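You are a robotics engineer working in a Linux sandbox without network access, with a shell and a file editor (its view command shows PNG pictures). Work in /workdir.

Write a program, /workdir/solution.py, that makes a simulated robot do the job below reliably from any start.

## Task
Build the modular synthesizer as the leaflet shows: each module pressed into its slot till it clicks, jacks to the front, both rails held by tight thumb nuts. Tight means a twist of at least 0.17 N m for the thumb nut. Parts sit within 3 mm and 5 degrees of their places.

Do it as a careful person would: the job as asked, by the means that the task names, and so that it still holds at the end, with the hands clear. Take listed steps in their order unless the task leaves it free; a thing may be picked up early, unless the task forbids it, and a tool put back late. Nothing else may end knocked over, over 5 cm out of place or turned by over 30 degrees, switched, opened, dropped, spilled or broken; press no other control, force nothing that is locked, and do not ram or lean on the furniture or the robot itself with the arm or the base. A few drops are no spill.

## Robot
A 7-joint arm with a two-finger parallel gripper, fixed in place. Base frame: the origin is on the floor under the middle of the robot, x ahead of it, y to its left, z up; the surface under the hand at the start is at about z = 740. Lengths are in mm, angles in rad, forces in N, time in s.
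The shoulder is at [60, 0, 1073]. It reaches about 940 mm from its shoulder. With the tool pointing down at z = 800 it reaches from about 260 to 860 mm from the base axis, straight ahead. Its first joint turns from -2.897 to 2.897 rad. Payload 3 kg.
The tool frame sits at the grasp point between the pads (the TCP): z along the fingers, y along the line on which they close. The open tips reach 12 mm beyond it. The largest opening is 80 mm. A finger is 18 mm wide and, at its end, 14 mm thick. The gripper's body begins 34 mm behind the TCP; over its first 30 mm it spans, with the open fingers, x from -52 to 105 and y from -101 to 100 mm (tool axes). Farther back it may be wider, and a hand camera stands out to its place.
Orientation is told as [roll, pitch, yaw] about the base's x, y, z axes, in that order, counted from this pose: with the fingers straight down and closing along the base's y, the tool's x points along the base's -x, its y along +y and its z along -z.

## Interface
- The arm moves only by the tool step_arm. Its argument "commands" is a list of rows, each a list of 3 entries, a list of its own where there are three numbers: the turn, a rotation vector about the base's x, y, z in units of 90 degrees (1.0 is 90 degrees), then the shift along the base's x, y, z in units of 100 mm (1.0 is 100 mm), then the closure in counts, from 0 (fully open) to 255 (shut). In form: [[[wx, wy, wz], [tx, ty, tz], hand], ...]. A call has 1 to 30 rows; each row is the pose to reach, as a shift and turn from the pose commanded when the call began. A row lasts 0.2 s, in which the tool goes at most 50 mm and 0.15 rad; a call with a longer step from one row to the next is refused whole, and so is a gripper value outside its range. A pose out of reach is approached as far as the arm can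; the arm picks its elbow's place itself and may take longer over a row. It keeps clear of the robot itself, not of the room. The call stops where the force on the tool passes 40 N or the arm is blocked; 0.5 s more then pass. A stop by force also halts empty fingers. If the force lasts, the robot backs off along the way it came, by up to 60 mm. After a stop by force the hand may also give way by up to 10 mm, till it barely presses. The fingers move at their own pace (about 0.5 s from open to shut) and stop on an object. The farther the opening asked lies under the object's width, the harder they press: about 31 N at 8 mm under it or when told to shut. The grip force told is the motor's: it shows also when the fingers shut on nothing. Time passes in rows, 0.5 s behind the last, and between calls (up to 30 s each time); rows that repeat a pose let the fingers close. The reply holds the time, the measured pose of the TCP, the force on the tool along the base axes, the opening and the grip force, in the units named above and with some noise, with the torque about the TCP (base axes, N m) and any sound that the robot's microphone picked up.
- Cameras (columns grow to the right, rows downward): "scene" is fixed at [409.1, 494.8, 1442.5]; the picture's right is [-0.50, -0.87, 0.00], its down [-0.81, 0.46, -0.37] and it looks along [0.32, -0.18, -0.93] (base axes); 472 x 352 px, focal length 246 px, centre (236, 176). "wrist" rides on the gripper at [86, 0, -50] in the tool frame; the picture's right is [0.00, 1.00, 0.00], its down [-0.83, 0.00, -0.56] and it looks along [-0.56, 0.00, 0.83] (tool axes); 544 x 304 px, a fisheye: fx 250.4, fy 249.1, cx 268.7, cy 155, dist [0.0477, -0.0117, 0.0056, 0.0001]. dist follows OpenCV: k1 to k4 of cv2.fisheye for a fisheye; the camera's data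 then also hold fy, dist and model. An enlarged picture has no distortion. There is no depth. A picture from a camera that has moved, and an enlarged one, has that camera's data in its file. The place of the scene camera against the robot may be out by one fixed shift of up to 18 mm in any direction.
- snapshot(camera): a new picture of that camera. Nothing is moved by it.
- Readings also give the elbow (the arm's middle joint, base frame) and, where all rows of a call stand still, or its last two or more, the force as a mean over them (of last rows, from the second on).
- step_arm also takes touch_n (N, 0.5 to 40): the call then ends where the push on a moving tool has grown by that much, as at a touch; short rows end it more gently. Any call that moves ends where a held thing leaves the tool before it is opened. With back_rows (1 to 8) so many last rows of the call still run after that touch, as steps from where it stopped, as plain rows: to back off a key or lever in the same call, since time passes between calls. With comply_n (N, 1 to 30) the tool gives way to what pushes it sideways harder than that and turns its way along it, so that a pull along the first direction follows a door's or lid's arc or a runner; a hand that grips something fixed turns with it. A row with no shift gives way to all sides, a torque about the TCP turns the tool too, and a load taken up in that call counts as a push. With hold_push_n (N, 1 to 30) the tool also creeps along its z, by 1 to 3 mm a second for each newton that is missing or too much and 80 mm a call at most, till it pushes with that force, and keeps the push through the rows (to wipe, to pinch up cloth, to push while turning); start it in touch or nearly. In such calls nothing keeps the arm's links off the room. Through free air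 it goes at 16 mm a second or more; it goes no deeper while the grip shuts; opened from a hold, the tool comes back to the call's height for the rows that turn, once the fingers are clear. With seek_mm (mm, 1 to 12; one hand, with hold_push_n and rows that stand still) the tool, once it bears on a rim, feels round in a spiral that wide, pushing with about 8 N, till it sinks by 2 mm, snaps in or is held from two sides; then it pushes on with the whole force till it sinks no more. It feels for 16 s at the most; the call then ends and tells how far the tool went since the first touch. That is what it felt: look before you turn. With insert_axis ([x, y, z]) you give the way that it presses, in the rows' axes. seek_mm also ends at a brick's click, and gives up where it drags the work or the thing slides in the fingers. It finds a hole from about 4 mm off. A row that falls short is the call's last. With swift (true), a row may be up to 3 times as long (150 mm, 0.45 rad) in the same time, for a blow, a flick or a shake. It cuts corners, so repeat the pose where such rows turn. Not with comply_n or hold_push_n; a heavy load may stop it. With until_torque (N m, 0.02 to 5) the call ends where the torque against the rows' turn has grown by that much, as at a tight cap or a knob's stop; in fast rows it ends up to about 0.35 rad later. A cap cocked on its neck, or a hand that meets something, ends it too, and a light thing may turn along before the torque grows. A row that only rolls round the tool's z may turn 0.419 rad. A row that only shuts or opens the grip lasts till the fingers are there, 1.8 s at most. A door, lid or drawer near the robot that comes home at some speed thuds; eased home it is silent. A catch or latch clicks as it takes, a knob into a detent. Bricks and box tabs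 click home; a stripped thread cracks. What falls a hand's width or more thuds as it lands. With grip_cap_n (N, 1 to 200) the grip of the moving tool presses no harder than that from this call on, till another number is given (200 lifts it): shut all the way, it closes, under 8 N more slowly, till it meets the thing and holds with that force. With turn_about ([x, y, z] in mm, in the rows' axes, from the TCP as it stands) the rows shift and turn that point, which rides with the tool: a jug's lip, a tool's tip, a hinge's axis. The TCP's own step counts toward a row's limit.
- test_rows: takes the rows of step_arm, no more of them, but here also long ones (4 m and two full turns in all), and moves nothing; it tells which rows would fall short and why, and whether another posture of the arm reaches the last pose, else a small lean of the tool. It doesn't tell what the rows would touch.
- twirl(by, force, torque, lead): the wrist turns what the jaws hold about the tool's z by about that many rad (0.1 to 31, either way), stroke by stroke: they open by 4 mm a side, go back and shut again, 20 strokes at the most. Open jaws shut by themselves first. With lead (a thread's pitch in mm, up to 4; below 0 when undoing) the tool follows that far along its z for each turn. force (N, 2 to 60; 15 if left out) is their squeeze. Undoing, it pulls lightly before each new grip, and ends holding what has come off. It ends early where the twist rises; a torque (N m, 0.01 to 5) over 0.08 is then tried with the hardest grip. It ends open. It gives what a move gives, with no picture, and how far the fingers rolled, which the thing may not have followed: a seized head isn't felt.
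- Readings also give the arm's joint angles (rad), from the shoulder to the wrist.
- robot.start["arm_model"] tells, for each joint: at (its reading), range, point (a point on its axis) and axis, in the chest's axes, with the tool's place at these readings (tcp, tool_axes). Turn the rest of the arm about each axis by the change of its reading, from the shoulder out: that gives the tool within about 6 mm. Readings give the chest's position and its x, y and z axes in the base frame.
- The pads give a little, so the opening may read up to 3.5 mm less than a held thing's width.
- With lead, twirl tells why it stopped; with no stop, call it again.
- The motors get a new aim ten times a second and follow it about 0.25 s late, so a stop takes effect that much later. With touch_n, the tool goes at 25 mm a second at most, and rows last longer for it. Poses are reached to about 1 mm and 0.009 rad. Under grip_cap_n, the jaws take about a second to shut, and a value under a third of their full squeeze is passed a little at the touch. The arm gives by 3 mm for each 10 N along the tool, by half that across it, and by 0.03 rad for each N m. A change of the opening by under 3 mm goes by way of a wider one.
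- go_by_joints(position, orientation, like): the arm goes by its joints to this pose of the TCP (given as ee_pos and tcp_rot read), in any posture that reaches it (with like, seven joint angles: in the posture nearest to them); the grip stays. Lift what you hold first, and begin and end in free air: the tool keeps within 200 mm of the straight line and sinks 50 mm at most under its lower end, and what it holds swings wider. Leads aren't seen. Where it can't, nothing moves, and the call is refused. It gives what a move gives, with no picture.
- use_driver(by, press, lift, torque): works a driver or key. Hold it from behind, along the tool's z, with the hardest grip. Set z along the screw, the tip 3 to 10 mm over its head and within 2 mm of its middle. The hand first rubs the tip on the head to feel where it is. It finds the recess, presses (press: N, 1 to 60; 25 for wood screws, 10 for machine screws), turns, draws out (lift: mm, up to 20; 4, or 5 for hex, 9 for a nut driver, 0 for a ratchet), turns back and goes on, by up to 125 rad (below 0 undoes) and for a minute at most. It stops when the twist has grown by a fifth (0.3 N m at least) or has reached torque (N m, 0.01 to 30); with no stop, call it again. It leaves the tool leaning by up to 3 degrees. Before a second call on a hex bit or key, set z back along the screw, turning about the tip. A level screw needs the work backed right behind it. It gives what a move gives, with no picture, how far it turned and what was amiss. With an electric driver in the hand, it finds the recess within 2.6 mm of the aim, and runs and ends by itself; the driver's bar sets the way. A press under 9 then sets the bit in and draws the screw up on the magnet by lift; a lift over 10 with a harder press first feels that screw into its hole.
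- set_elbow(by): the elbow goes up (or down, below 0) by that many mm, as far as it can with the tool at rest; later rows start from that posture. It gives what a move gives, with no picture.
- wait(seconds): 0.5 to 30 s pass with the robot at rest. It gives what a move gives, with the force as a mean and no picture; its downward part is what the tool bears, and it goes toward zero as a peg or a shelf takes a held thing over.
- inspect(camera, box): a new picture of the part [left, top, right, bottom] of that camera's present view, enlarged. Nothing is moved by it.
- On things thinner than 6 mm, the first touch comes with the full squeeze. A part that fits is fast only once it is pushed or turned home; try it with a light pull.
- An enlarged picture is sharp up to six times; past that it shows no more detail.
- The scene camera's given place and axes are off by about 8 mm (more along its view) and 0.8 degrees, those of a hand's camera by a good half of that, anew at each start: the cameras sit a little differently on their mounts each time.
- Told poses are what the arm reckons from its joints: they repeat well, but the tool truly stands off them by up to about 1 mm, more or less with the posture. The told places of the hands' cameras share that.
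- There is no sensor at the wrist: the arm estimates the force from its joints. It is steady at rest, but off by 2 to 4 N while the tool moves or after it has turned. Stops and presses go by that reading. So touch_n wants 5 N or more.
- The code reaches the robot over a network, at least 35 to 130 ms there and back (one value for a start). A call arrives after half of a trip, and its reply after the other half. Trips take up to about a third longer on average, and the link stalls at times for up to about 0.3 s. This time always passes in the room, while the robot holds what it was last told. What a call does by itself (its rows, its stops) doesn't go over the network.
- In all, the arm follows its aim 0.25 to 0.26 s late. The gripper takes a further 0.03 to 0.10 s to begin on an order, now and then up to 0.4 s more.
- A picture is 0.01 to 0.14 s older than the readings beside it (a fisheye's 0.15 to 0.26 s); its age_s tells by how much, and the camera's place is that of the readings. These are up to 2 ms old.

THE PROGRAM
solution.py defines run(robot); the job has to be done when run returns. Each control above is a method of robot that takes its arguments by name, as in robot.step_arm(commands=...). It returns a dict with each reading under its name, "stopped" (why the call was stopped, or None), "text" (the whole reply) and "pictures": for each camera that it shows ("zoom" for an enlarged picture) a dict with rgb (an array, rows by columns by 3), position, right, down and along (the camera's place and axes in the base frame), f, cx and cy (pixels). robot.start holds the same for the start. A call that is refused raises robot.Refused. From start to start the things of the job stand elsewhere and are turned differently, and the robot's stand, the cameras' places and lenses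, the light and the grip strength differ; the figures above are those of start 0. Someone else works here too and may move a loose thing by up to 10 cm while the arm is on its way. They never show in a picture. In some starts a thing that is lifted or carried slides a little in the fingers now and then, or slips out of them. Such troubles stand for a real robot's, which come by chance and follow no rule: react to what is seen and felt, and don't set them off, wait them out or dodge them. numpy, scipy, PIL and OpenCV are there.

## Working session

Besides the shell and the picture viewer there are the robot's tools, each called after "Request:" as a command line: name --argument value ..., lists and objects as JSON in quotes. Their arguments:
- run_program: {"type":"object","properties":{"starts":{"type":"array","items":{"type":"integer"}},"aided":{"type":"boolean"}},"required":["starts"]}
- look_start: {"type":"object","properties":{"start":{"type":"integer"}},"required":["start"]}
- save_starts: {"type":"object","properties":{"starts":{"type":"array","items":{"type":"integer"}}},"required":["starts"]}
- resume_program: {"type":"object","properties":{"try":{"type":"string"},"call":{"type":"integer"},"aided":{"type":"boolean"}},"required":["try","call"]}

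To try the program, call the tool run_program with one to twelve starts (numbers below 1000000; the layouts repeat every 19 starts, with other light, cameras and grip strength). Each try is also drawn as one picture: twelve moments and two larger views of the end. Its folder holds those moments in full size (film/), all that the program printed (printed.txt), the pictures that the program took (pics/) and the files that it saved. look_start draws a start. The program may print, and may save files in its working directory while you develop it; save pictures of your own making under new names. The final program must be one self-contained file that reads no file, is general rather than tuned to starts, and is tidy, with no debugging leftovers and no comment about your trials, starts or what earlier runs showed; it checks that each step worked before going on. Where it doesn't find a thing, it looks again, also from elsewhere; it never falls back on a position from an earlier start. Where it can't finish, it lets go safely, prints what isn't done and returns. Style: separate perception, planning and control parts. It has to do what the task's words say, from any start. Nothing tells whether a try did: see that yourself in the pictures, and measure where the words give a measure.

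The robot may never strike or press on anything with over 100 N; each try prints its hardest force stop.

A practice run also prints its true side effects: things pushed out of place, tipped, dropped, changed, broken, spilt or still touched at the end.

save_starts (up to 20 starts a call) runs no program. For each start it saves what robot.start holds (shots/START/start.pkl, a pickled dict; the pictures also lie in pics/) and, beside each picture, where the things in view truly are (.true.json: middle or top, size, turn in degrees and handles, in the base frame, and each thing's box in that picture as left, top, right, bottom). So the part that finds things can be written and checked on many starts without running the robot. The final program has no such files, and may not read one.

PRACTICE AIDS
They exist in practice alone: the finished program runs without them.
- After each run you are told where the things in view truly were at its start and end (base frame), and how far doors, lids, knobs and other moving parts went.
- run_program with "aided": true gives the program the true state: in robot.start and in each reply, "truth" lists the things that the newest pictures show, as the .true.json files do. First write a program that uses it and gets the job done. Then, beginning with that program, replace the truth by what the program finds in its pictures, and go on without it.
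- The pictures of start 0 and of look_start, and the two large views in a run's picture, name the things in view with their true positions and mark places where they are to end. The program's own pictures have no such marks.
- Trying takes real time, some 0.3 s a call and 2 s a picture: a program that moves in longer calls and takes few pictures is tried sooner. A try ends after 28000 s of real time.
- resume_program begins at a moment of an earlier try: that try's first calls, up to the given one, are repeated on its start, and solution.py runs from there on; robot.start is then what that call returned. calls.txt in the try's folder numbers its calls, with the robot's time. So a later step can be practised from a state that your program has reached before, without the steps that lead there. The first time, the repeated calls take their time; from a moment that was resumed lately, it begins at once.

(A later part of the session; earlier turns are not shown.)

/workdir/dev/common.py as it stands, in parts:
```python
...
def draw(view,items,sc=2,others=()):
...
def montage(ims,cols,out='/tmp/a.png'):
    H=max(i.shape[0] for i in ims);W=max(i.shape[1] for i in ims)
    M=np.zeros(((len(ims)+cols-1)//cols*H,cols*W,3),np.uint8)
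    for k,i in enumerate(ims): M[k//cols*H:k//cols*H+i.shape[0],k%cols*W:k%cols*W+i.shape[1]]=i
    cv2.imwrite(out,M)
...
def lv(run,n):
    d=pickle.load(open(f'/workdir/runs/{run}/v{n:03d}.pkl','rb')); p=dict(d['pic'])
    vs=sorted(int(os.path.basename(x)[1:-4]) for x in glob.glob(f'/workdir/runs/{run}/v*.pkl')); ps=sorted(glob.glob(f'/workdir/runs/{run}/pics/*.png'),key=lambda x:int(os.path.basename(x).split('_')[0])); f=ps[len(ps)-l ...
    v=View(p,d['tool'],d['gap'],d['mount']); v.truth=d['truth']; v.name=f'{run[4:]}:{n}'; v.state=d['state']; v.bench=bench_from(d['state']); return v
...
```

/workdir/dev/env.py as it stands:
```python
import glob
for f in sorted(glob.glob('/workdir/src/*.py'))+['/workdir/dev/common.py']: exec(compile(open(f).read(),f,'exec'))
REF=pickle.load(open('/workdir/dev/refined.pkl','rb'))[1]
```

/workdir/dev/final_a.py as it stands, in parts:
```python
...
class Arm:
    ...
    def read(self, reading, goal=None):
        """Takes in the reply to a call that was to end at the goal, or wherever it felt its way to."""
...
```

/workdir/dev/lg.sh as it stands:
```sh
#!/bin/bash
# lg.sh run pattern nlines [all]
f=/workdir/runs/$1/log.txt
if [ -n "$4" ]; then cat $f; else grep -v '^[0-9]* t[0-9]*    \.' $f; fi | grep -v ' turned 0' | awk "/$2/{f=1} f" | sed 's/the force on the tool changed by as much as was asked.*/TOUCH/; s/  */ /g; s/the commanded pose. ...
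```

Request:
run_program --starts '[97,98,99,100,101,102]' --aided true

```text
start 97: the program ran to its end; ended at 2398 s after 1345 calls; force stops 0; side effects: none; picture: runs/029_start97/film.png
truly, at the start (base frame, mm): clamp rail middle [606.0, 160.0, 766.0], turned -90.0 degrees; clamp rail middle [558.0, 160.0, 766.0], turned -90.0 degrees; oscillator module middle [680.0, -105.0, 786.0], turned -90.0 degrees; noise module middle [680.0, 490.0, 786.0], turned -90.0 degrees; filter module middle [680.0, 425.0, 786.0], turned -90.0 degrees; envelope module middle [686.0, 342.0, 786.0], turned -98.0 degrees; delay module middle [680.0, -170.0, 786.0], turned -90.0 degrees; output module middle [680.0, -40.0, 786.0], turned -90.0 degrees; thumb nut middle [795.0, 360.0, 760.0], turned -90.0 degrees; thumb nut middle [795.0, -40.0, 760.0], turned -90.0 degrees; thumb nut middle [795.0, -110.0, 760.0], turned -90.0 degrees
truly, at the end (base frame, mm): clamp rail middle [606.0, 160.0, 766.0], turned -90.0 degrees; clamp rail middle [555.0, 160.0, 766.0], turned -88.0 degrees; oscillator module middle [506.0, -6.0, 762.0], turned 179.0 degrees; noise module middle [680.0, 490.0, 786.0], turned -90.0 degrees; filter module middle [680.0, 425.0, 786.0], turned -90.0 degrees; envelope module middle [686.0, 342.0, 786.0], turned -98.0 degrees; delay module middle [680.0, -170.0, 786.0], turned -90.0 degrees; output module middle [680.0, -40.0, 786.0], turned -90.0 degrees; thumb nut middle [778.0, 428.0, 760.0], turned 71.0 degrees; thumb nut middle [795.0, 360.0, 760.0], turned -90.0 degrees; thumb nut middle [795.0, -40.0, 760.0], turned -90.0 degrees; thumb nut middle [795.0, -110.0, 760.0], turned -90.0 degrees; grey kit board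 middle [680.0, 160.0, 753.0], turned -90.0 degrees; module case middle [732.0, 160.0, 790.0], turned -90.0 degrees; synthesizer leaflet middle [958.0, 170.0, 873.0], turned -93.0 degrees
oscillator module: the oscillator has been moved
DROP oscillator call 46 row 6 -> [-227. -166.    9.] yaw 179.0 tilt 112
oscillator module: dropped
oscillator module: the hand cannot get at the oscillator
oscillator module: no oscillator is to be seen
oscillator module: no oscillator is to be seen
oscillator module: no oscillator is to be seen
oscillator module: no oscillator is to be seen
oscillator module: no oscillator is to be seen
oscillator module: the hand cannot get at the oscillator
Not done: oscillator module, noise module, filter module, envelope module, delay module, output module, back rail, front rail, back left nut, front left nut, back right nut, front right nut, final check

start 98: the program ran to its end; ended at 3026 s after 1649 calls; force stops 0; side effects: none; picture: runs/029_start98/film.png
truly, at the start (base frame, mm): clamp rail middle [506.0, 260.0, 766.0], turned -90.0 degrees; clamp rail middle [458.0, 260.0, 766.0], turned -90.0 degrees; oscillator module middle [580.0, -5.0, 786.0], turned -90.0 degrees; noise module middle [580.0, 590.0, 786.0], turned -90.0 degrees; filter module middle [580.0, 525.0, 786.0], turned -90.0 degrees; envelope module middle [580.0, 460.0, 786.0], turned -90.0 degrees; delay module middle [580.0, -70.0, 786.0], turned -90.0 degrees; output module middle [580.0, 60.0, 786.0], turned -90.0 degrees; thumb nut middle [690.0, 538.0, 760.0], turned 158.0 degrees; thumb nut middle [695.0, 460.0, 760.0], turned -90.0 degrees; thumb nut middle [695.0, 60.0, 760.0], turned -90.0 degrees; thumb nut middle [685.0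, 7.0, 760.0], turned 126.0 degrees; folded yellow t-shirt middle [763.0, -260.0, 777.0], turned -89.0 degrees; folded yellow t-shirt middle [772.0, -267.0, 756.0], turned -91.0 degrees; pile board middle [770.0, -265.0, 743.0], turned -90.0 degrees
truly, at the end (base frame, mm): clamp rail middle [506.0, 260.0, 766.0], turned -90.0 degrees; clamp rail middle [458.0, 260.0, 766.0], turned -90.0 degrees; oscillator module middle [632.0, 358.0, 794.0], turned -90.0 degrees; noise module middle [578.0, 662.0, 762.0], turned 91.0 degrees; filter module middle [580.0, 525.0, 786.0], turned -90.0 degrees; envelope module middle [580.0, 460.0, 786.0], turned -90.0 degrees; delay module middle [580.0, -70.0, 786.0], turned -90.0 degrees; output module middle [580.0, 60.0, 786.0], turned -90.0 degrees; thumb nut middle [690.0, 538.0, 760.0], turned 158.0 degrees; thumb nut middle [695.0, 460.0, 760.0], turned -90.0 degrees; thumb nut middle [695.0, 60.0, 760.0], turned -90.0 degrees; thumb nut middle [685.0, 7.0, 760.0], turned 126.0 degrees; folded yellow t-shirt middle [763.0, -260.0, 777.0], turned -89.0 degrees; folded yellow t-shirt middle [772.0, -267.0, 756.0], turned -91.0 degrees; pile board middle [770.0, -265.0, 743.0], turned -90.0 degrees
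noise module: the part has slipped out of the fingers
noise module: no noise is to be seen
noise module: no noise is to be seen
noise module: no noise is to be seen
noise module: no noise is to be seen
noise module: no noise is to be seen
noise module: no noise is to be seen
noise module: no noise is to be seen
noise module: no noise is to be seen
Not done: noise module, filter module, envelope module, delay module, output module, back rail, front rail, back left nut, front left nut, back right nut, front right nut, final check

start 99: the program ran to its end; ended at 3116 s after 1662 calls; force stops 0; side effects: none; picture: runs/029_start99/film.png
truly, at the start (base frame, mm): clamp rail middle [556.0, 160.0, 766.0], turned -90.0 degrees; clamp rail middle [508.0, 160.0, 766.0], turned -90.0 degrees; oscillator module middle [630.0, -105.0, 786.0], turned -90.0 degrees; noise module middle [630.0, 490.0, 786.0], turned -90.0 degrees; filter module middle [612.0, 436.0, 786.0], turned -87.0 degrees; envelope module middle [630.0, 360.0, 786.0], turned -90.0 degrees; delay module middle [630.0, -170.0, 786.0], turned -90.0 degrees; output module middle [630.0, -40.0, 786.0], turned -90.0 degrees; thumb nut middle [745.0, 430.0, 760.0], turned -90.0 degrees; thumb nut middle [745.0, 360.0, 760.0], turned -90.0 degrees; thumb nut middle [745.0, -40.0, 760.0], turned -90.0 degrees; thumb nut middle [745.0, -110.0, 760.0], turned -90.0 degrees; grey kit board middle [630.0, 160.0, 753.0], turned -90.0 degrees; module case middle [682.0, 160.0, 790.0], turned -90.0 degrees
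truly, at the end (base frame, mm): clamp rail middle [556.0, 160.0, 766.0], turned -90.0 degrees; clamp rail middle [508.0, 160.0, 766.0], turned -90.0 degrees; oscillator module middle [663.0, 116.0, 819.0], turned 56.0 degrees; noise module middle [630.0, 490.0, 786.0], turned -90.0 degrees; filter module middle [612.0, 436.0, 786.0], turned -87.0 degrees; envelope module middle [630.0, 360.0, 786.0], turned -90.0 degrees; delay module middle [630.0, -170.0, 786.0], turned -90.0 degrees; output module middle [630.0, -40.0, 786.0], turned -90.0 degrees; thumb nut middle [745.0, 430.0, 760.0], turned -90.0 degrees; thumb nut middle [745.0, 360.0, 760.0], turned -90.0 degrees; thumb nut middle [745.0, -40.0, 760.0], turned -90.0 degrees; thumb nut middle [745.0, -110.0, 760.0], turned -90.0 degrees; folded yellow t-shirt middle [813.0, -360.0, 777.0], turned -89.0 degrees; folded yellow t-shirt middle [822.0, -367.0, 756.0], turned -91.0 degrees; pile board middle [820.0, -365.0, 743.0], turned -90.0 degrees
DROP oscillator call 34 row 10 -> [-19. -44.  66.] yaw 56.0 tilt 127
oscillator module: dropped
oscillator module: no oscillator is to be seen
oscillator module: no oscillator is to be seen
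oscillator module: no oscillator is to be seen
oscillator module: no oscillator is to be seen
oscillator module: no oscillator is to be seen
oscillator module: no oscillator is to be seen
oscillator module: no oscillator is to be seen
oscillator module: no oscillator is to be seen
Not done: oscillator module, noise module, filter module, envelope module, delay module, output module, back rail, front rail, back left nut, front left nut, back right nut, front right nut, final check

start 100: the program crashed; ended at 1389 s after 841 calls; force stops 0; side effects: mc nut3 is still touched; picture: runs/029_start100/film.png
truly, at the start (base frame, mm): clamp rail middle [556.0, -90.0, 766.0], turned -90.0 degrees; clamp rail middle [508.0, -90.0, 766.0], turned -90.0 degrees; oscillator module middle [630.0, -355.0, 786.0], turned -90.0 degrees; noise module middle [630.0, 240.0, 786.0], turned -90.0 degrees; filter module middle [630.0, 175.0, 786.0], turned -90.0 degrees; envelope module middle [630.0, 110.0, 786.0], turned -90.0 degrees; delay module middle [630.0, -420.0, 786.0], turned -90.0 degrees; output module middle [630.0, -290.0, 786.0], turned -90.0 degrees; thumb nut middle [745.0, 180.0, 760.0], turned -90.0 degrees; thumb nut middle [745.0, 110.0, 760.0], turned -90.0 degrees; thumb nut middle [748.0, -300.0, 760.0], turned -90.0 degrees; thumb nut middle [745.0, -360.0, 760.0], turned -90.0 degrees; yellow t-shirt middle [600.0, 444.0, 775.0], its own corners (two of the hem, then the upper outer ends) [[595.0, 363.0, 742.0], [577.0, 439.0, 741.0], [698.0, 460.0, 741.0], [527.0, 383.0, 743.0]], the middle of its top edge [652.0, 536.0, 742.0], 17% lying open
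truly, at the end (base frame, mm): clamp rail middle [748.0, -90.0, 811.0], turned -90.0 degrees; clamp rail middle [617.0, -90.0, 811.0], turned -90.0 degrees; oscillator module middle [681.0, 8.0, 794.0], turned -90.0 degrees; noise module middle [682.0, -31.0, 794.0], turned -89.0 degrees; filter module middle [682.0, -70.0, 794.0], turned -90.0 degrees; envelope module middle [682.0, -109.0, 794.0], turned -90.0 degrees; delay module middle [683.0, -148.0, 794.0], turned -90.0 degrees; output module middle [683.0, -187.0, 794.0], turned -90.0 degrees; thumb nut middle [706.0, -354.0, 770.0], turned -88.0 degrees; module case middle [682.0, -90.0, 790.0], turned -90.0 degrees; grey kit board middle [630.0, -90.0, 753.0], turned -90.0 degrees; folded yellow t-shirt middle [813.0, -610.0, 777.0], turned -89.0 degrees; pile board middle [820.0, -615.0, 743.0], turned -90.0 degrees; folded yellow t-shirt middle [822.0, -617.0, 756.0], turned -91.0 degrees; synthesizer leaflet middle [913.0, -31.0, 873.0], turned -94.0 degrees
^^^^
           ~~~~~~~~~~~~^^
Refused: row 11 steps farther than a row can; nothing moved

During handling of the above exception, another exception occurred:

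Traceback (most recent call last):
  File "solution.py", line 1685, in run
    while steps and assembler.complete(*steps[0]):
                    ~~~~~~~~~~~~~~~~~~^^^^^^^^^^^
  File "solution.py", line 1677, in complete
    return self.attempt(title, step) and ("pop" not in self.arm.sounds or self.attempt(title, self.press_again))
           ~~~~~~~~~~~~^^^^^^^^^^^^^
  File "solution.py", line 1672, in attempt
    self.withdraw()
    ~~~~~~~~~~~~~^^
  File "solution.py", line 1522, in withdraw
    self.put_back()
    ~~~~~~~~~~~~~^^
  File "solution.py", line 1515, in put_back
    self.set_down(next(clear, thing.frame))
    ~~~~~~~~~~~~~^^^^^^^^^^^^^^^^^^^^^^^^^^
  File "solution.py", line 1459, in set_down
    self.carry_over(goal, 15)
    ~~~~~~~~~~~~~~~^^^^^^^^^^
  File "solution.py", line 1434, in carry_over
    self.go(shifted(goal @ self.hold, Z * height), carry(inverse(self.hold), self.held.shape.solids.skin(4)))
    ~~~~~~~^^^^^^^^^^^^^^^^^^^^^^^^^^^^^^^^^^^^^^^^^^^^^^^^^^^^^^^^^^^^^^^^^^^^^^^^^^^^^^^^^^^^^^^^^^^^^^^^^^
  File "solution.py", line 1764, in _go_drop
    return _go(self,goal,load)
  File "solution.py", line 1285, in go
    self.arm.follow(waypoints, 45 if load is None else 25)
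    ~~~~~~~~~~~~~~~^^^^^^^^^^^^^^^^^^^^^^^^^^^^^^^^^^^^^^^
  File "solution.py", line 1208, in follow
    self.step(self.rows_to(batch), batch[-1])
    ~~~~~~~~~^^^^^^^^^^^^^^^^^^^^^^^^^^^^^^^^
  File "solution.py", line 1193, in step
    self.read(self.robot.step_arm(commands=rows, **options), goal)
              ~~~~~~~~~~~~~~~~~~~^^^^^^^^^^^^^^^^^^^^^^^^^^
  File "solution.py", line 1720, in f
    _S['calls']+=1; r=getattr(s.r,n)(**k)
                      ~~~~~~~~~~~~~~^^^^^
Refused: row 5 steps farther than a row can; nothing moved

start 101: the program ran to its end; ended at 1175 s after 742 calls; force stops 0; side effects: none; picture: runs/029_start101/film.png
truly, at the start (base frame, mm): clamp rail middle [506.0, 210.0, 766.0], turned -90.0 degrees; clamp rail middle [458.0, 210.0, 766.0], turned -90.0 degrees; oscillator module middle [580.0, -55.0, 786.0], turned -90.0 degrees; noise module middle [580.0, 540.0, 786.0], turned -90.0 degrees; filter module middle [580.0, 475.0, 786.0], turned -90.0 degrees; envelope module middle [580.0, 410.0, 786.0], turned -90.0 degrees; delay module middle [580.0, -120.0, 786.0], turned -90.0 degrees; output module middle [580.0, 10.0, 786.0], turned -90.0 degrees; thumb nut middle [695.0, 480.0, 760.0], turned -90.0 degrees; thumb nut middle [695.0, 410.0, 760.0], turned -90.0 degrees; thumb nut middle [695.0, 10.0, 760.0], turned -90.0 degrees; thumb nut middle [688.0, -79.0, 760.0], turned 138.0 degrees; module case middle [632.0, 210.0, 790.0], turned -90.0 degrees; grey kit board middle [580.0, 210.0, 753.0], turned -90.0 degrees
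truly, at the end (base frame, mm): clamp rail middle [506.0, 210.0, 766.0], turned -90.0 degrees; clamp rail middle [458.0, 210.0, 766.0], turned -90.0 degrees; oscillator module middle [632.0, 308.0, 794.0], turned -90.0 degrees; noise module middle [588.0, 570.0, 772.0], turned -92.0 degrees; filter module middle [580.0, 479.0, 786.0], turned -90.0 degrees; envelope module middle [580.0, 410.0, 786.0], turned -90.0 degrees; delay module middle [580.0, -120.0, 786.0], turned -90.0 degrees; output module middle [580.0, 7.0, 786.0], turned -86.0 degrees; thumb nut middle [695.0, 480.0, 760.0], turned -90.0 degrees; thumb nut middle [695.0, 410.0, 760.0], turned -90.0 degrees; thumb nut middle [688.0, -79.0, 760.0], turned 138.0 degrees; yellow t-shirt middle [550.0, 744.0, 775.0], its own corners (two of the hem, then the upper outer ends) [[545.0, 663.0, 742.0], [527.0, 739.0, 741.0], [648.0, 760.0, 741.0], [477.0, 683.0, 743.0]], the middle of its top edge [602.0, 836.0, 742.0], 17% lying open; module case middle [632.0, 210.0, 790.0], turned -90.0 degrees; grey kit board middle [580.0, 210.0, 753.0], turned -90.0 degrees
oscillator module: the oscillator has been moved
DROP oscillator call 46 row 7 -> [-125. -167.   34.] yaw -84.0 tilt 0
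oscillator module: dropped
DROP noise call 103 row 7 -> [-44. 359.  19.] yaw -92.0 tilt 86
noise module: dropped
noise module: the hand cannot get at the noise
noise module: the hand cannot get at the noise
noise module: the hand cannot get at the noise
noise module: the hand cannot get at the noise
noise module: no noise is to be seen
noise module: the hand cannot get at the noise
noise module: the hand cannot get at the noise
noise module: the hand cannot get at the noise
Not done: noise module, filter module, envelope module, delay module, output module, back rail, front rail, back left nut, front left nut, back right nut, front right nut, final check

start 102: the program ran to its end; ended at 555 s after 312 calls; force stops 0; side effects: none; picture: runs/029_start102/film.png
truly, at the start (base frame, mm): clamp rail middle [556.0, 160.0, 766.0], turned -90.0 degrees; clamp rail middle [508.0, 160.0, 766.0], turned -90.0 degrees; oscillator module middle [630.0, -105.0, 786.0], turned -90.0 degrees; noise module middle [630.0, 490.0, 786.0], turned -90.0 degrees; filter module middle [630.0, 425.0, 786.0], turned -90.0 degrees; envelope module middle [630.0, 360.0, 786.0], turned -90.0 degrees; delay module middle [630.0, -170.0, 786.0], turned -90.0 degrees; output module middle [630.0, -40.0, 786.0], turned -90.0 degrees; thumb nut middle [729.0, 437.0, 760.0], turned 144.0 degrees; thumb nut middle [745.0, 360.0, 760.0], turned -90.0 degrees; thumb nut middle [749.0, -60.0, 760.0], turned -9.0 degrees; thumb nut middle [745.0, -110.0, 760.0], turned -90.0 degrees
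truly, at the end (base frame, mm): clamp rail middle [556.0, 160.0, 766.0], turned -90.0 degrees; clamp rail middle [508.0, 160.0, 766.0], turned -90.0 degrees; oscillator module middle [634.0, -120.0, 772.0], turned -90.0 degrees; noise module middle [630.0, 490.0, 786.0], turned -90.0 degrees; filter module middle [630.0, 425.0, 786.0], turned -90.0 degrees; envelope module middle [630.0, 360.0, 786.0], turned -90.0 degrees; delay module middle [630.0, -170.0, 786.0], turned -90.0 degrees; output module middle [630.0, -64.0, 784.0], turned -91.0 degrees; thumb nut middle [729.0, 437.0, 760.0], turned 144.0 degrees; thumb nut middle [745.0, 360.0, 760.0], turned -90.0 degrees; thumb nut middle [749.0, -60.0, 760.0], turned -9.0 degrees; thumb nut middle [745.0, -110.0, 760.0], turned -90.0 degrees; folded yellow t-shirt middle [813.0, -360.0, 777.0], turned -89.0 degrees; module case middle [682.0, 160.0, 790.0], turned -90.0 degrees; folded yellow t-shirt middle [822.0, -367.0, 756.0], turned -91.0 degrees; pile board middle [820.0, -365.0, 743.0], turned -90.0 degrees
DROP oscillator call 34 row 5 -> [ -48. -280.   19.] yaw -90.0 tilt 86
oscillator module: dropped
oscillator module: the hand cannot get at the oscillator
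oscillator module: the hand cannot get at the oscillator
oscillator module: the hand cannot get at the oscillator
oscillator module: the hand cannot get at the oscillator
oscillator module: the hand cannot get at the oscillator
oscillator module: the hand cannot get at the oscillator
oscillator module: the hand cannot get at the oscillator
oscillator module: the hand cannot get at the oscillator
Not done: oscillator module, noise module, filter module, envelope module, delay module, output module, back rail, front rail, back left nut, front left nut, back right nut, front right nut, final check
```

```bash
cd /workdir; grep -v '^ \|^Trace\|^$' runs/029_start100/printed.txt | head -40; cat > /tmp/t.py <<'EOF'
exec(open('/workdir/dev/env.py').read())
ims=[]
for s,key,n0 in ((97,'osc',46),(98,'noise',62),(99,'osc',34),(101,'noise',103),(102,'osc',34)):
    R=f'029_start{s}'; ns=sorted(int(os.path.basename(x)[1:-4]) for x in glob.glob(f'runs/{R}/v*.pkl'))
    ns=[n for n in ns if n>n0][:8]; print(R,ns)
    for n in ns[1:4]:
        v=lv(R,n); ims.append(draw(v,[],.55))
    print([t for t in v.truth if t['name'].startswith(key)])
montage([ims[3*i+j] for j in range(3) for i in range(5)],5)
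EOF
python3 /tmp/t.py; grep -B3 -m1 'has slipped' runs/029_start98/log.txt | cut -c1-200
```

```text
DROP envelope call 121 row 5 -> [-42. 209.  19.] yaw -90.0 tilt 86
envelope module: dropped
DROP delay call 248 row 8 -> [ -35. -239.   34.] yaw -90.0 tilt 4
delay module: dropped
output module: the output has been moved
DROP output call 308 row 11 -> [ -0. -98.  41.] yaw -90.0 tilt 0
output module: dropped
DROP rail call 348 row 11 -> [47. -2. 61.] yaw -90.0 tilt 29
back rail: dropped
back rail: the rail does not lie in its place
back rail: the rail does not lie in its place
back rail: the rail does not go into its place
DROP rail call 580 row 6 -> [-118.   -1.   13.] yaw -90.0 tilt 0
front rail: dropped
DROP nut call 644 row 6 -> [ 22. 226.   7.] yaw -90.0 tilt 0
front left nut: dropped
DROP nut call 684 row 8 -> [  65. -128.   74.] yaw -89.0 tilt 0
back right nut: dropped
back right nut: the nut does not go into its place
back right nut: the nut does not go into its place
back right nut: row 1 steps farther than a row can; nothing moved
back right nut: row 11 steps farther than a row can; nothing moved
Refused: row 11 steps farther than a row can; nothing moved
During handling of the above exception, another exception occurred:
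Refused: row 5 steps farther than a row can; nothing moved
029_start97 [52, 55, 58, 61, 63, 66, 69, 72]
[{'name': 'oscillator module', 'centre': [506.0, -6.0, 762.0], 'size': [38.0, 133.0, 64.0], 'yaw': 179.0, 'tilt': 112, 'foot_top_z': [732.0, 792.0]}]
029_start98 [68, 70, 73, 76, 79, 82, 85, 88]
[{'name': 'noise module', 'centre': [578.0, 662.0, 762.0], 'size': [38.0, 133.0, 64.0], 'yaw': 91.0, 'tilt': 115, 'foot_top_z': [732.0, 793.0]}]
029_start99 [40, 42, 45, 48, 51, 54, 57, 60]
[{'name': 'oscillator module', 'centre': [663.0, 116.0, 819.0], 'size': [38.0, 133.0, 64.0], 'yaw': 56.0, 'tilt': 127, 'foot_top_z': [769.0, 869.0]}]
029_start101 [109, 111, 114, 117, 120, 123, 126, 129]
[{'name': 'noise module', 'centre': [588.0, 570.0, 772.0], 'size': [38.0, 133.0, 64.0], 'yaw': -92.0, 'tilt': 86, 'foot_top_z': [751.0, 793.0]}]
029_start102 [40, 42, 45, 48, 51, 54, 57, 60]
[{'name': 'oscillator module', 'centre': [634.0, -120.0, 772.0], 'size': [38.0, 133.0, 64.0], 'yaw': -90.0, 'tilt': 86, 'foot_top_z': [751.0, 793.0]}]
59 t76    . [580.5, 590.1, 813.6] [0.002, 0.002, -0.004] F [1.47, 0.32, 0.23] Tz -0.02 g 19.4 44.5
60 t77    . [580.1, 589.9, 823.3] [0.0, 0.003, -0.004] F [-1.0, 0.7, -1.9] Tz -0.16 g 19.4 43.9
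61 t80    . [590.7, 542.3, 897.1] [0.002, 0.0, -0.005] F [-0.4, -0.7, -1.0] Tz 0.07 g 0.0 34.1 stopped in row 8: the held thing left the tool; the commanded pose is now the measured one
61 t80 SETBACK the part has slipped out of the fingers
```

View /tmp/a.png

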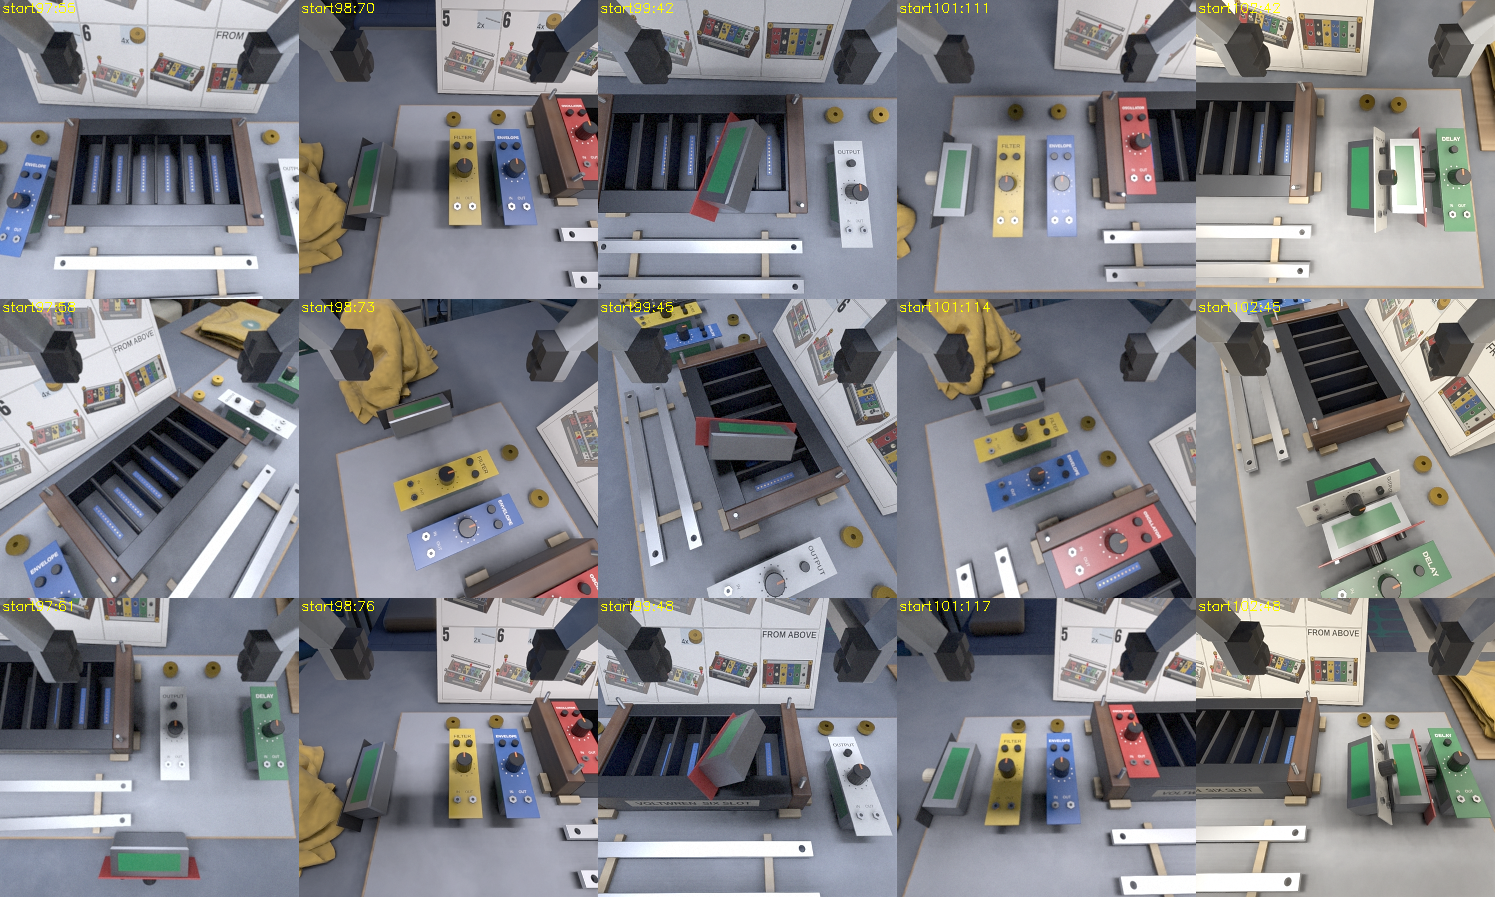

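```bash
cd /workdir && dev/lg.sh 029_start100 'DROP rail call 348' 60 | grep -v 'case \[' | head -52; echo ...; dev/lg.sh 029_start100 'DROP nut call 684' 400 all | grep -v 'found\|case \[' | tail -32
```

```text
348 t474 DROP rail call 348 row 11 -> [47. -2. 61.] yaw -90.0 tilt 29
348 t474 SETBACK dropped
350 t476 ===== back rail
365 t492 found rail [729.42 -89.66 812.64] 0.43 0.68 True
365 t492 found rail [822.84 10.06 742.28] 1.17 0.55 False
374 t513 confirm rail [729.52 -89.21 812.33] [ 0.1 0.45 -0.31 -0.23 -0.9 -0.02] 0.66 | err [ 0.52 0.79 -1.67] yaw -90.0 tilt 29
375 t513 take rail [731.21 -89.28 822.85 -1.52 -0.14 0.11] 30.0 0.41
378 t519 still [ 0.11 -0.13 0.68 0.04 1.81 0.14] 0.68
390 t538 confirm rail [547.07 -88.97 765.11] [-0.16 -0.36 0.29 -0. -0. 2.52] 0.89 | err [ 0.07 1.03 -0.89] yaw -88.0 tilt 0
391 t538 take rail [546.71 -88.99 774.6 -1.53 0. -0.04] 30.0 0.01
394 t545 still [-0.13 -0.46 -0.07 -0.02 -0. 0.07] 0.83
413 t570 located [682.57 -88.62 752.84] [ 0.36 -0.22 0.02 0. 0. 0.01] 0.71
413 t570 sits rail [ 0.25 0.3 -0.07 0. -0. -0.03] 0.56 [0.61 0.51 0.2 ] | err [-0.18 0.83 -1.63] yaw -90.0 tilt 0
413 t570 SETBACK the rail does not lie in its place
414 t574 ===== back rail
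423 t583 located [682.42 -88.64 753.14] [-0.14 -0.03 0.29 -0. 0. -0.01] 0.64
437 t599 found rail [749.69 -88.4 808.91] 0.07 0.77 True
437 t599 found rail [823.72 -69.67 736.22] 0.97 0.56 False
437 t599 found rail [828.77 -74.17 723.4 ] 1.19 0.48 False
446 t620 confirm rail [749.32 -88.07 809.4 ] [-0.37 0.32 0.49 0.01 -1.43 -0.01] 0.81 | err [ 0.32 0.93 -1.6 ] yaw -90.0 tilt 0
455 t630 located [682.63 -88.61 753.12] [ 0.21 0.03 -0.02 0. -0. 0.04] 0.69
455 t630 sits rail [ 0.52 0.28 -0.23 -0. -0. 0.09] 0.51 [0.58 0.55 0.21] | err [ 0.15 0.84 -1.51] yaw -90.0 tilt 0
455 t630 SETBACK the rail does not lie in its place
456 t634 ===== back rail
470 t647 found rail [749.48 -88.06 809. ] 0.07 0.77 True
470 t647 found rail [826.5 48.08 740.1 ] 1.13 0.63 False
470 t647 found rail [810.19 15.57 757.58] 1.21 0.5 True
470 t647 found rail [609.73 -86.96 804.25] 1.18 0.47 False
479 t665 confirm rail [750.04 -87.78 809.22] [ 0.56 0.28 0.22 -0.48 -7.53 -0.08] 0.8 | err [ 1.04 1.22 -1.78] yaw -90.0 tilt 0
480 t665 take rail [750.79 -87.68 818.67 -1.57 -0.01 0.09] 22.0 0.43
483 t672 still [ 0.61 0.83 4.06 2.15 0.8 -0.23] 0.63
501 t698 confirm rail [550.94 -88.98 764.51] [ 3.36 -0.25 -5.23 -0.1 21.99 0.34] 0.76 | err [ 0.94 0.02 -1.49] yaw -90.0 tilt 0
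502 t698 take rail [548.33 -89. 773.65 -1.56 0. -0.28] 22.0 0.14
505 t704 still [ 0.43 -0.77 -1.37 -0.85 -0.14 -0.13] 0.72
511 t715 SEEK 13.46
512 t718 SEEK 13.16
517 t728 SEEK 13.46
518 t732 SEEK 13.26
523 t741 SEEK 13.46
524 t744 SEEK 13.16
526 t750 SETBACK the rail does not go into its place
527 t750 unreachable would fall short: row 5 (row 5: joint 7 at its end (1 is at the shoulder); short by 13.0 mm and 1.571 rad; another posture of the arm reaches the las
532 t760 ===== back rail
542 t772 confirm rail [552.04 -88.3 765.13] [1.1 0.68 0.62 0.03 1.24 0.16] 0.77 | err [ 1.04 0.7 -0.87] yaw -89.0 tilt 0
543 t772 take rail [549.63 -88.33 774.32 -1.56 0. -0.25] 30.0 0.07
546 t778 still [ 0.24 -0.52 -1.46 -0.76 -0.12 -0. ] 0.73
552 t788 SEEK 13.0
553 t792 SEEK 12.5
567 t813 located [683.17 -88.35 753.01] [ 0.54 0.26 -0.11 -0. 0. -0. ] 0.71
567 t813 sits rail [-0.64 -0.39 -0.23 -0. -0. 0. ] 0.57 [0.6 0.52 0.25] | err [-0.47 1.43 -1.63] yaw -90.0 tilt 0
567 t813 ===== front rail
570 t818 confirm rail [508.11 -89.51 765.04] [ 0.16 -0.02 0.05 -0. -0. -0.06] 0.91 | err [ 0.11 0.49 -0.96] yaw -90.0 tilt 0
...
811 t1326 . [748.2, -215.3, 849.2] [0.004, -0.003, 0.01] F [-0.2, -0.9, -1.3] Tz -0.12 g 24.1 38.8
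812 t1326 held nut [ 0.04 -0.28 0.88 0.16 -0.35 -0. ] 0.7 | err [-1.7 0.43 0.35] yaw -89.0 tilt 0
813 t1327 . [750.2, -215.7, 847.8] [-0.064, 0.143, 0.0] F [-0.8, 0.6, 4.0] Tz -0.06 g 24.1 39.6
814 t1328 . [751.0, -215.6, 847.6] [-0.084, 0.197, -0.004] F [-1.1, -0.1, 1.6] Tz -0.05 g 24.1 38.8 stopped in row 2: TOUCH
814 t1328 SEEK 13.96
815 t1346 . [749.6, -206.6, 847.5] [-0.086, 0.195, -0.003] F [-0.03, -0.94, 4.57] Tz -0.04 g 24.1 39.3 the tool went since the first touch: [-0.9, 9.4, -0.2]
815 t1346 SEEK 13.86
816 t1362 . [744.1, -204.5, 847.3] [-0.087, 0.194, -0.005] F [0.12, -0.62, 4.76] Tz -0.28 g 24.1 39.3 the tool went since the first touch: [-5.7, 1.9, -0.2]
817 t1364 . [743.1, -202.5, 854.4] [-0.085, 0.197, -0.003] F [0.2, 1.6, -0.2] Tz 0.16 g 24.1 39.0
818 t1365 . [749.5, -214.0, 846.7] [-0.004, 0.011, 0.007] F [0.0, 3.6, 3.3] Tz 0.22 g 24.1 39.1
818 t1365 RESYNC [-0.36 1.55 -2.07 -0.08 0.27 -0.17]
819 t1366 . [749.7, -215.0, 847.8] [-0.005, 0.004, 0.009] F [0.4, 0.9, -0.3] Tz 0.28 g 24.1 38.8
820 t1366 held nut [-0.59 -0.08 0.61 0.36 -2.53 0.02] 0.72 | err [-2.12 0.56 0.56] yaw -89.0 tilt 3
821 t1366 SETBACK row 1 steps farther than a row can; nothing moved
822 t1371 . [707.1, -352.2, 780.9] [-0.009, 0.047, 0.012] F [-0.2, 1.8, 1.1] Tz -0.02 g 24.1 39.3
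823 t1371 held nut [ 0.46 0.27 -1.54 -0.13 -0.06 -0. ] 0.7 | err [-0.54 0.61 0.16] yaw -88.0 tilt 1
824 t1373 . [706.5, -353.3, 768.1] [-0.009, 0.047, 0.012] F [-0.4, -0.1, 0.0] Tz -0.08 g 24.1 39.0
825 t1374 . [706.4, -353.3, 768.0] [-0.009, 0.047, 0.012] F [-0.23, 0.19, -0.48] Tz -0.03 g 32.2 0.1
826 t1375 . [707.6, -353.1, 793.3] [-0.009, 0.047, 0.012] F [-0.7, 0.1, -0.1] Tz 0.13 g 32.2 0.0
827 t1378 . [708.2, -352.3, 924.0] [-0.009, 0.047, 0.012] F [0.1, -0.7, -1.1] Tz 0.04 g 32.2 0.1
827 t1378 ===== back right nut
828 t1379 . [708.3, -352.3, 924.0] [-0.009, 0.047, 0.012] F [0.04, -0.33, -1.15] Tz 0.15 g 80.0 0.1
830 t1380 . [717.2, -353.5, 873.8] [0.005, 0.098, 0.005] F [0.6, -0.7, -1.0] Tz 0.17 g 80.0 0.2
831 t1380 confirm nut [ 706. -353.28 761.57] [ 0.13 0.26 1.1 -0. 0. -0. ] 0.76 | err [-1. 0.72 1.57] yaw -88.0 tilt 0
832 t1380 take nut [ 706. -353.28 769.37 0.01 -0. 0. ] 38.4 0.0
833 t1383 . [717.2, -353.5, 873.9] [0.005, 0.098, 0.005] F [0.8, -0.48, -1.2] Tz 0.11 g 38.8 0.1
834 t1384 . [705.4, -353.1, 798.2] [0.002, -0.002, 0.014] F [-0.3, 0.7, -2.3] Tz 0.15 g 38.8 0.1
835 t1384 still [-0.55 0.73 -0.85 -0.02 0.18 0. ] 0.71
836 t1386 . [706.2, -352.7, 768.3] [0.002, -0.002, 0.014] F [1.8, -0.6, 1.9] Tz -0.1 g 38.8 0.0
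837 t1387 . [706.1, -352.7, 768.3] [0.002, -0.002, 0.014] F [0.79, -0.88, 2.08] Tz -0.08 g 24.1 39.5
838 t1388 . [705.3, -352.9, 778.1] [0.002, -0.002, 0.014] F [-0.4, -0.2, -0.9] Tz 0.0 g 24.1 38.7
839 t1388 SETBACK row 11 steps farther than a row can; nothing moved
```

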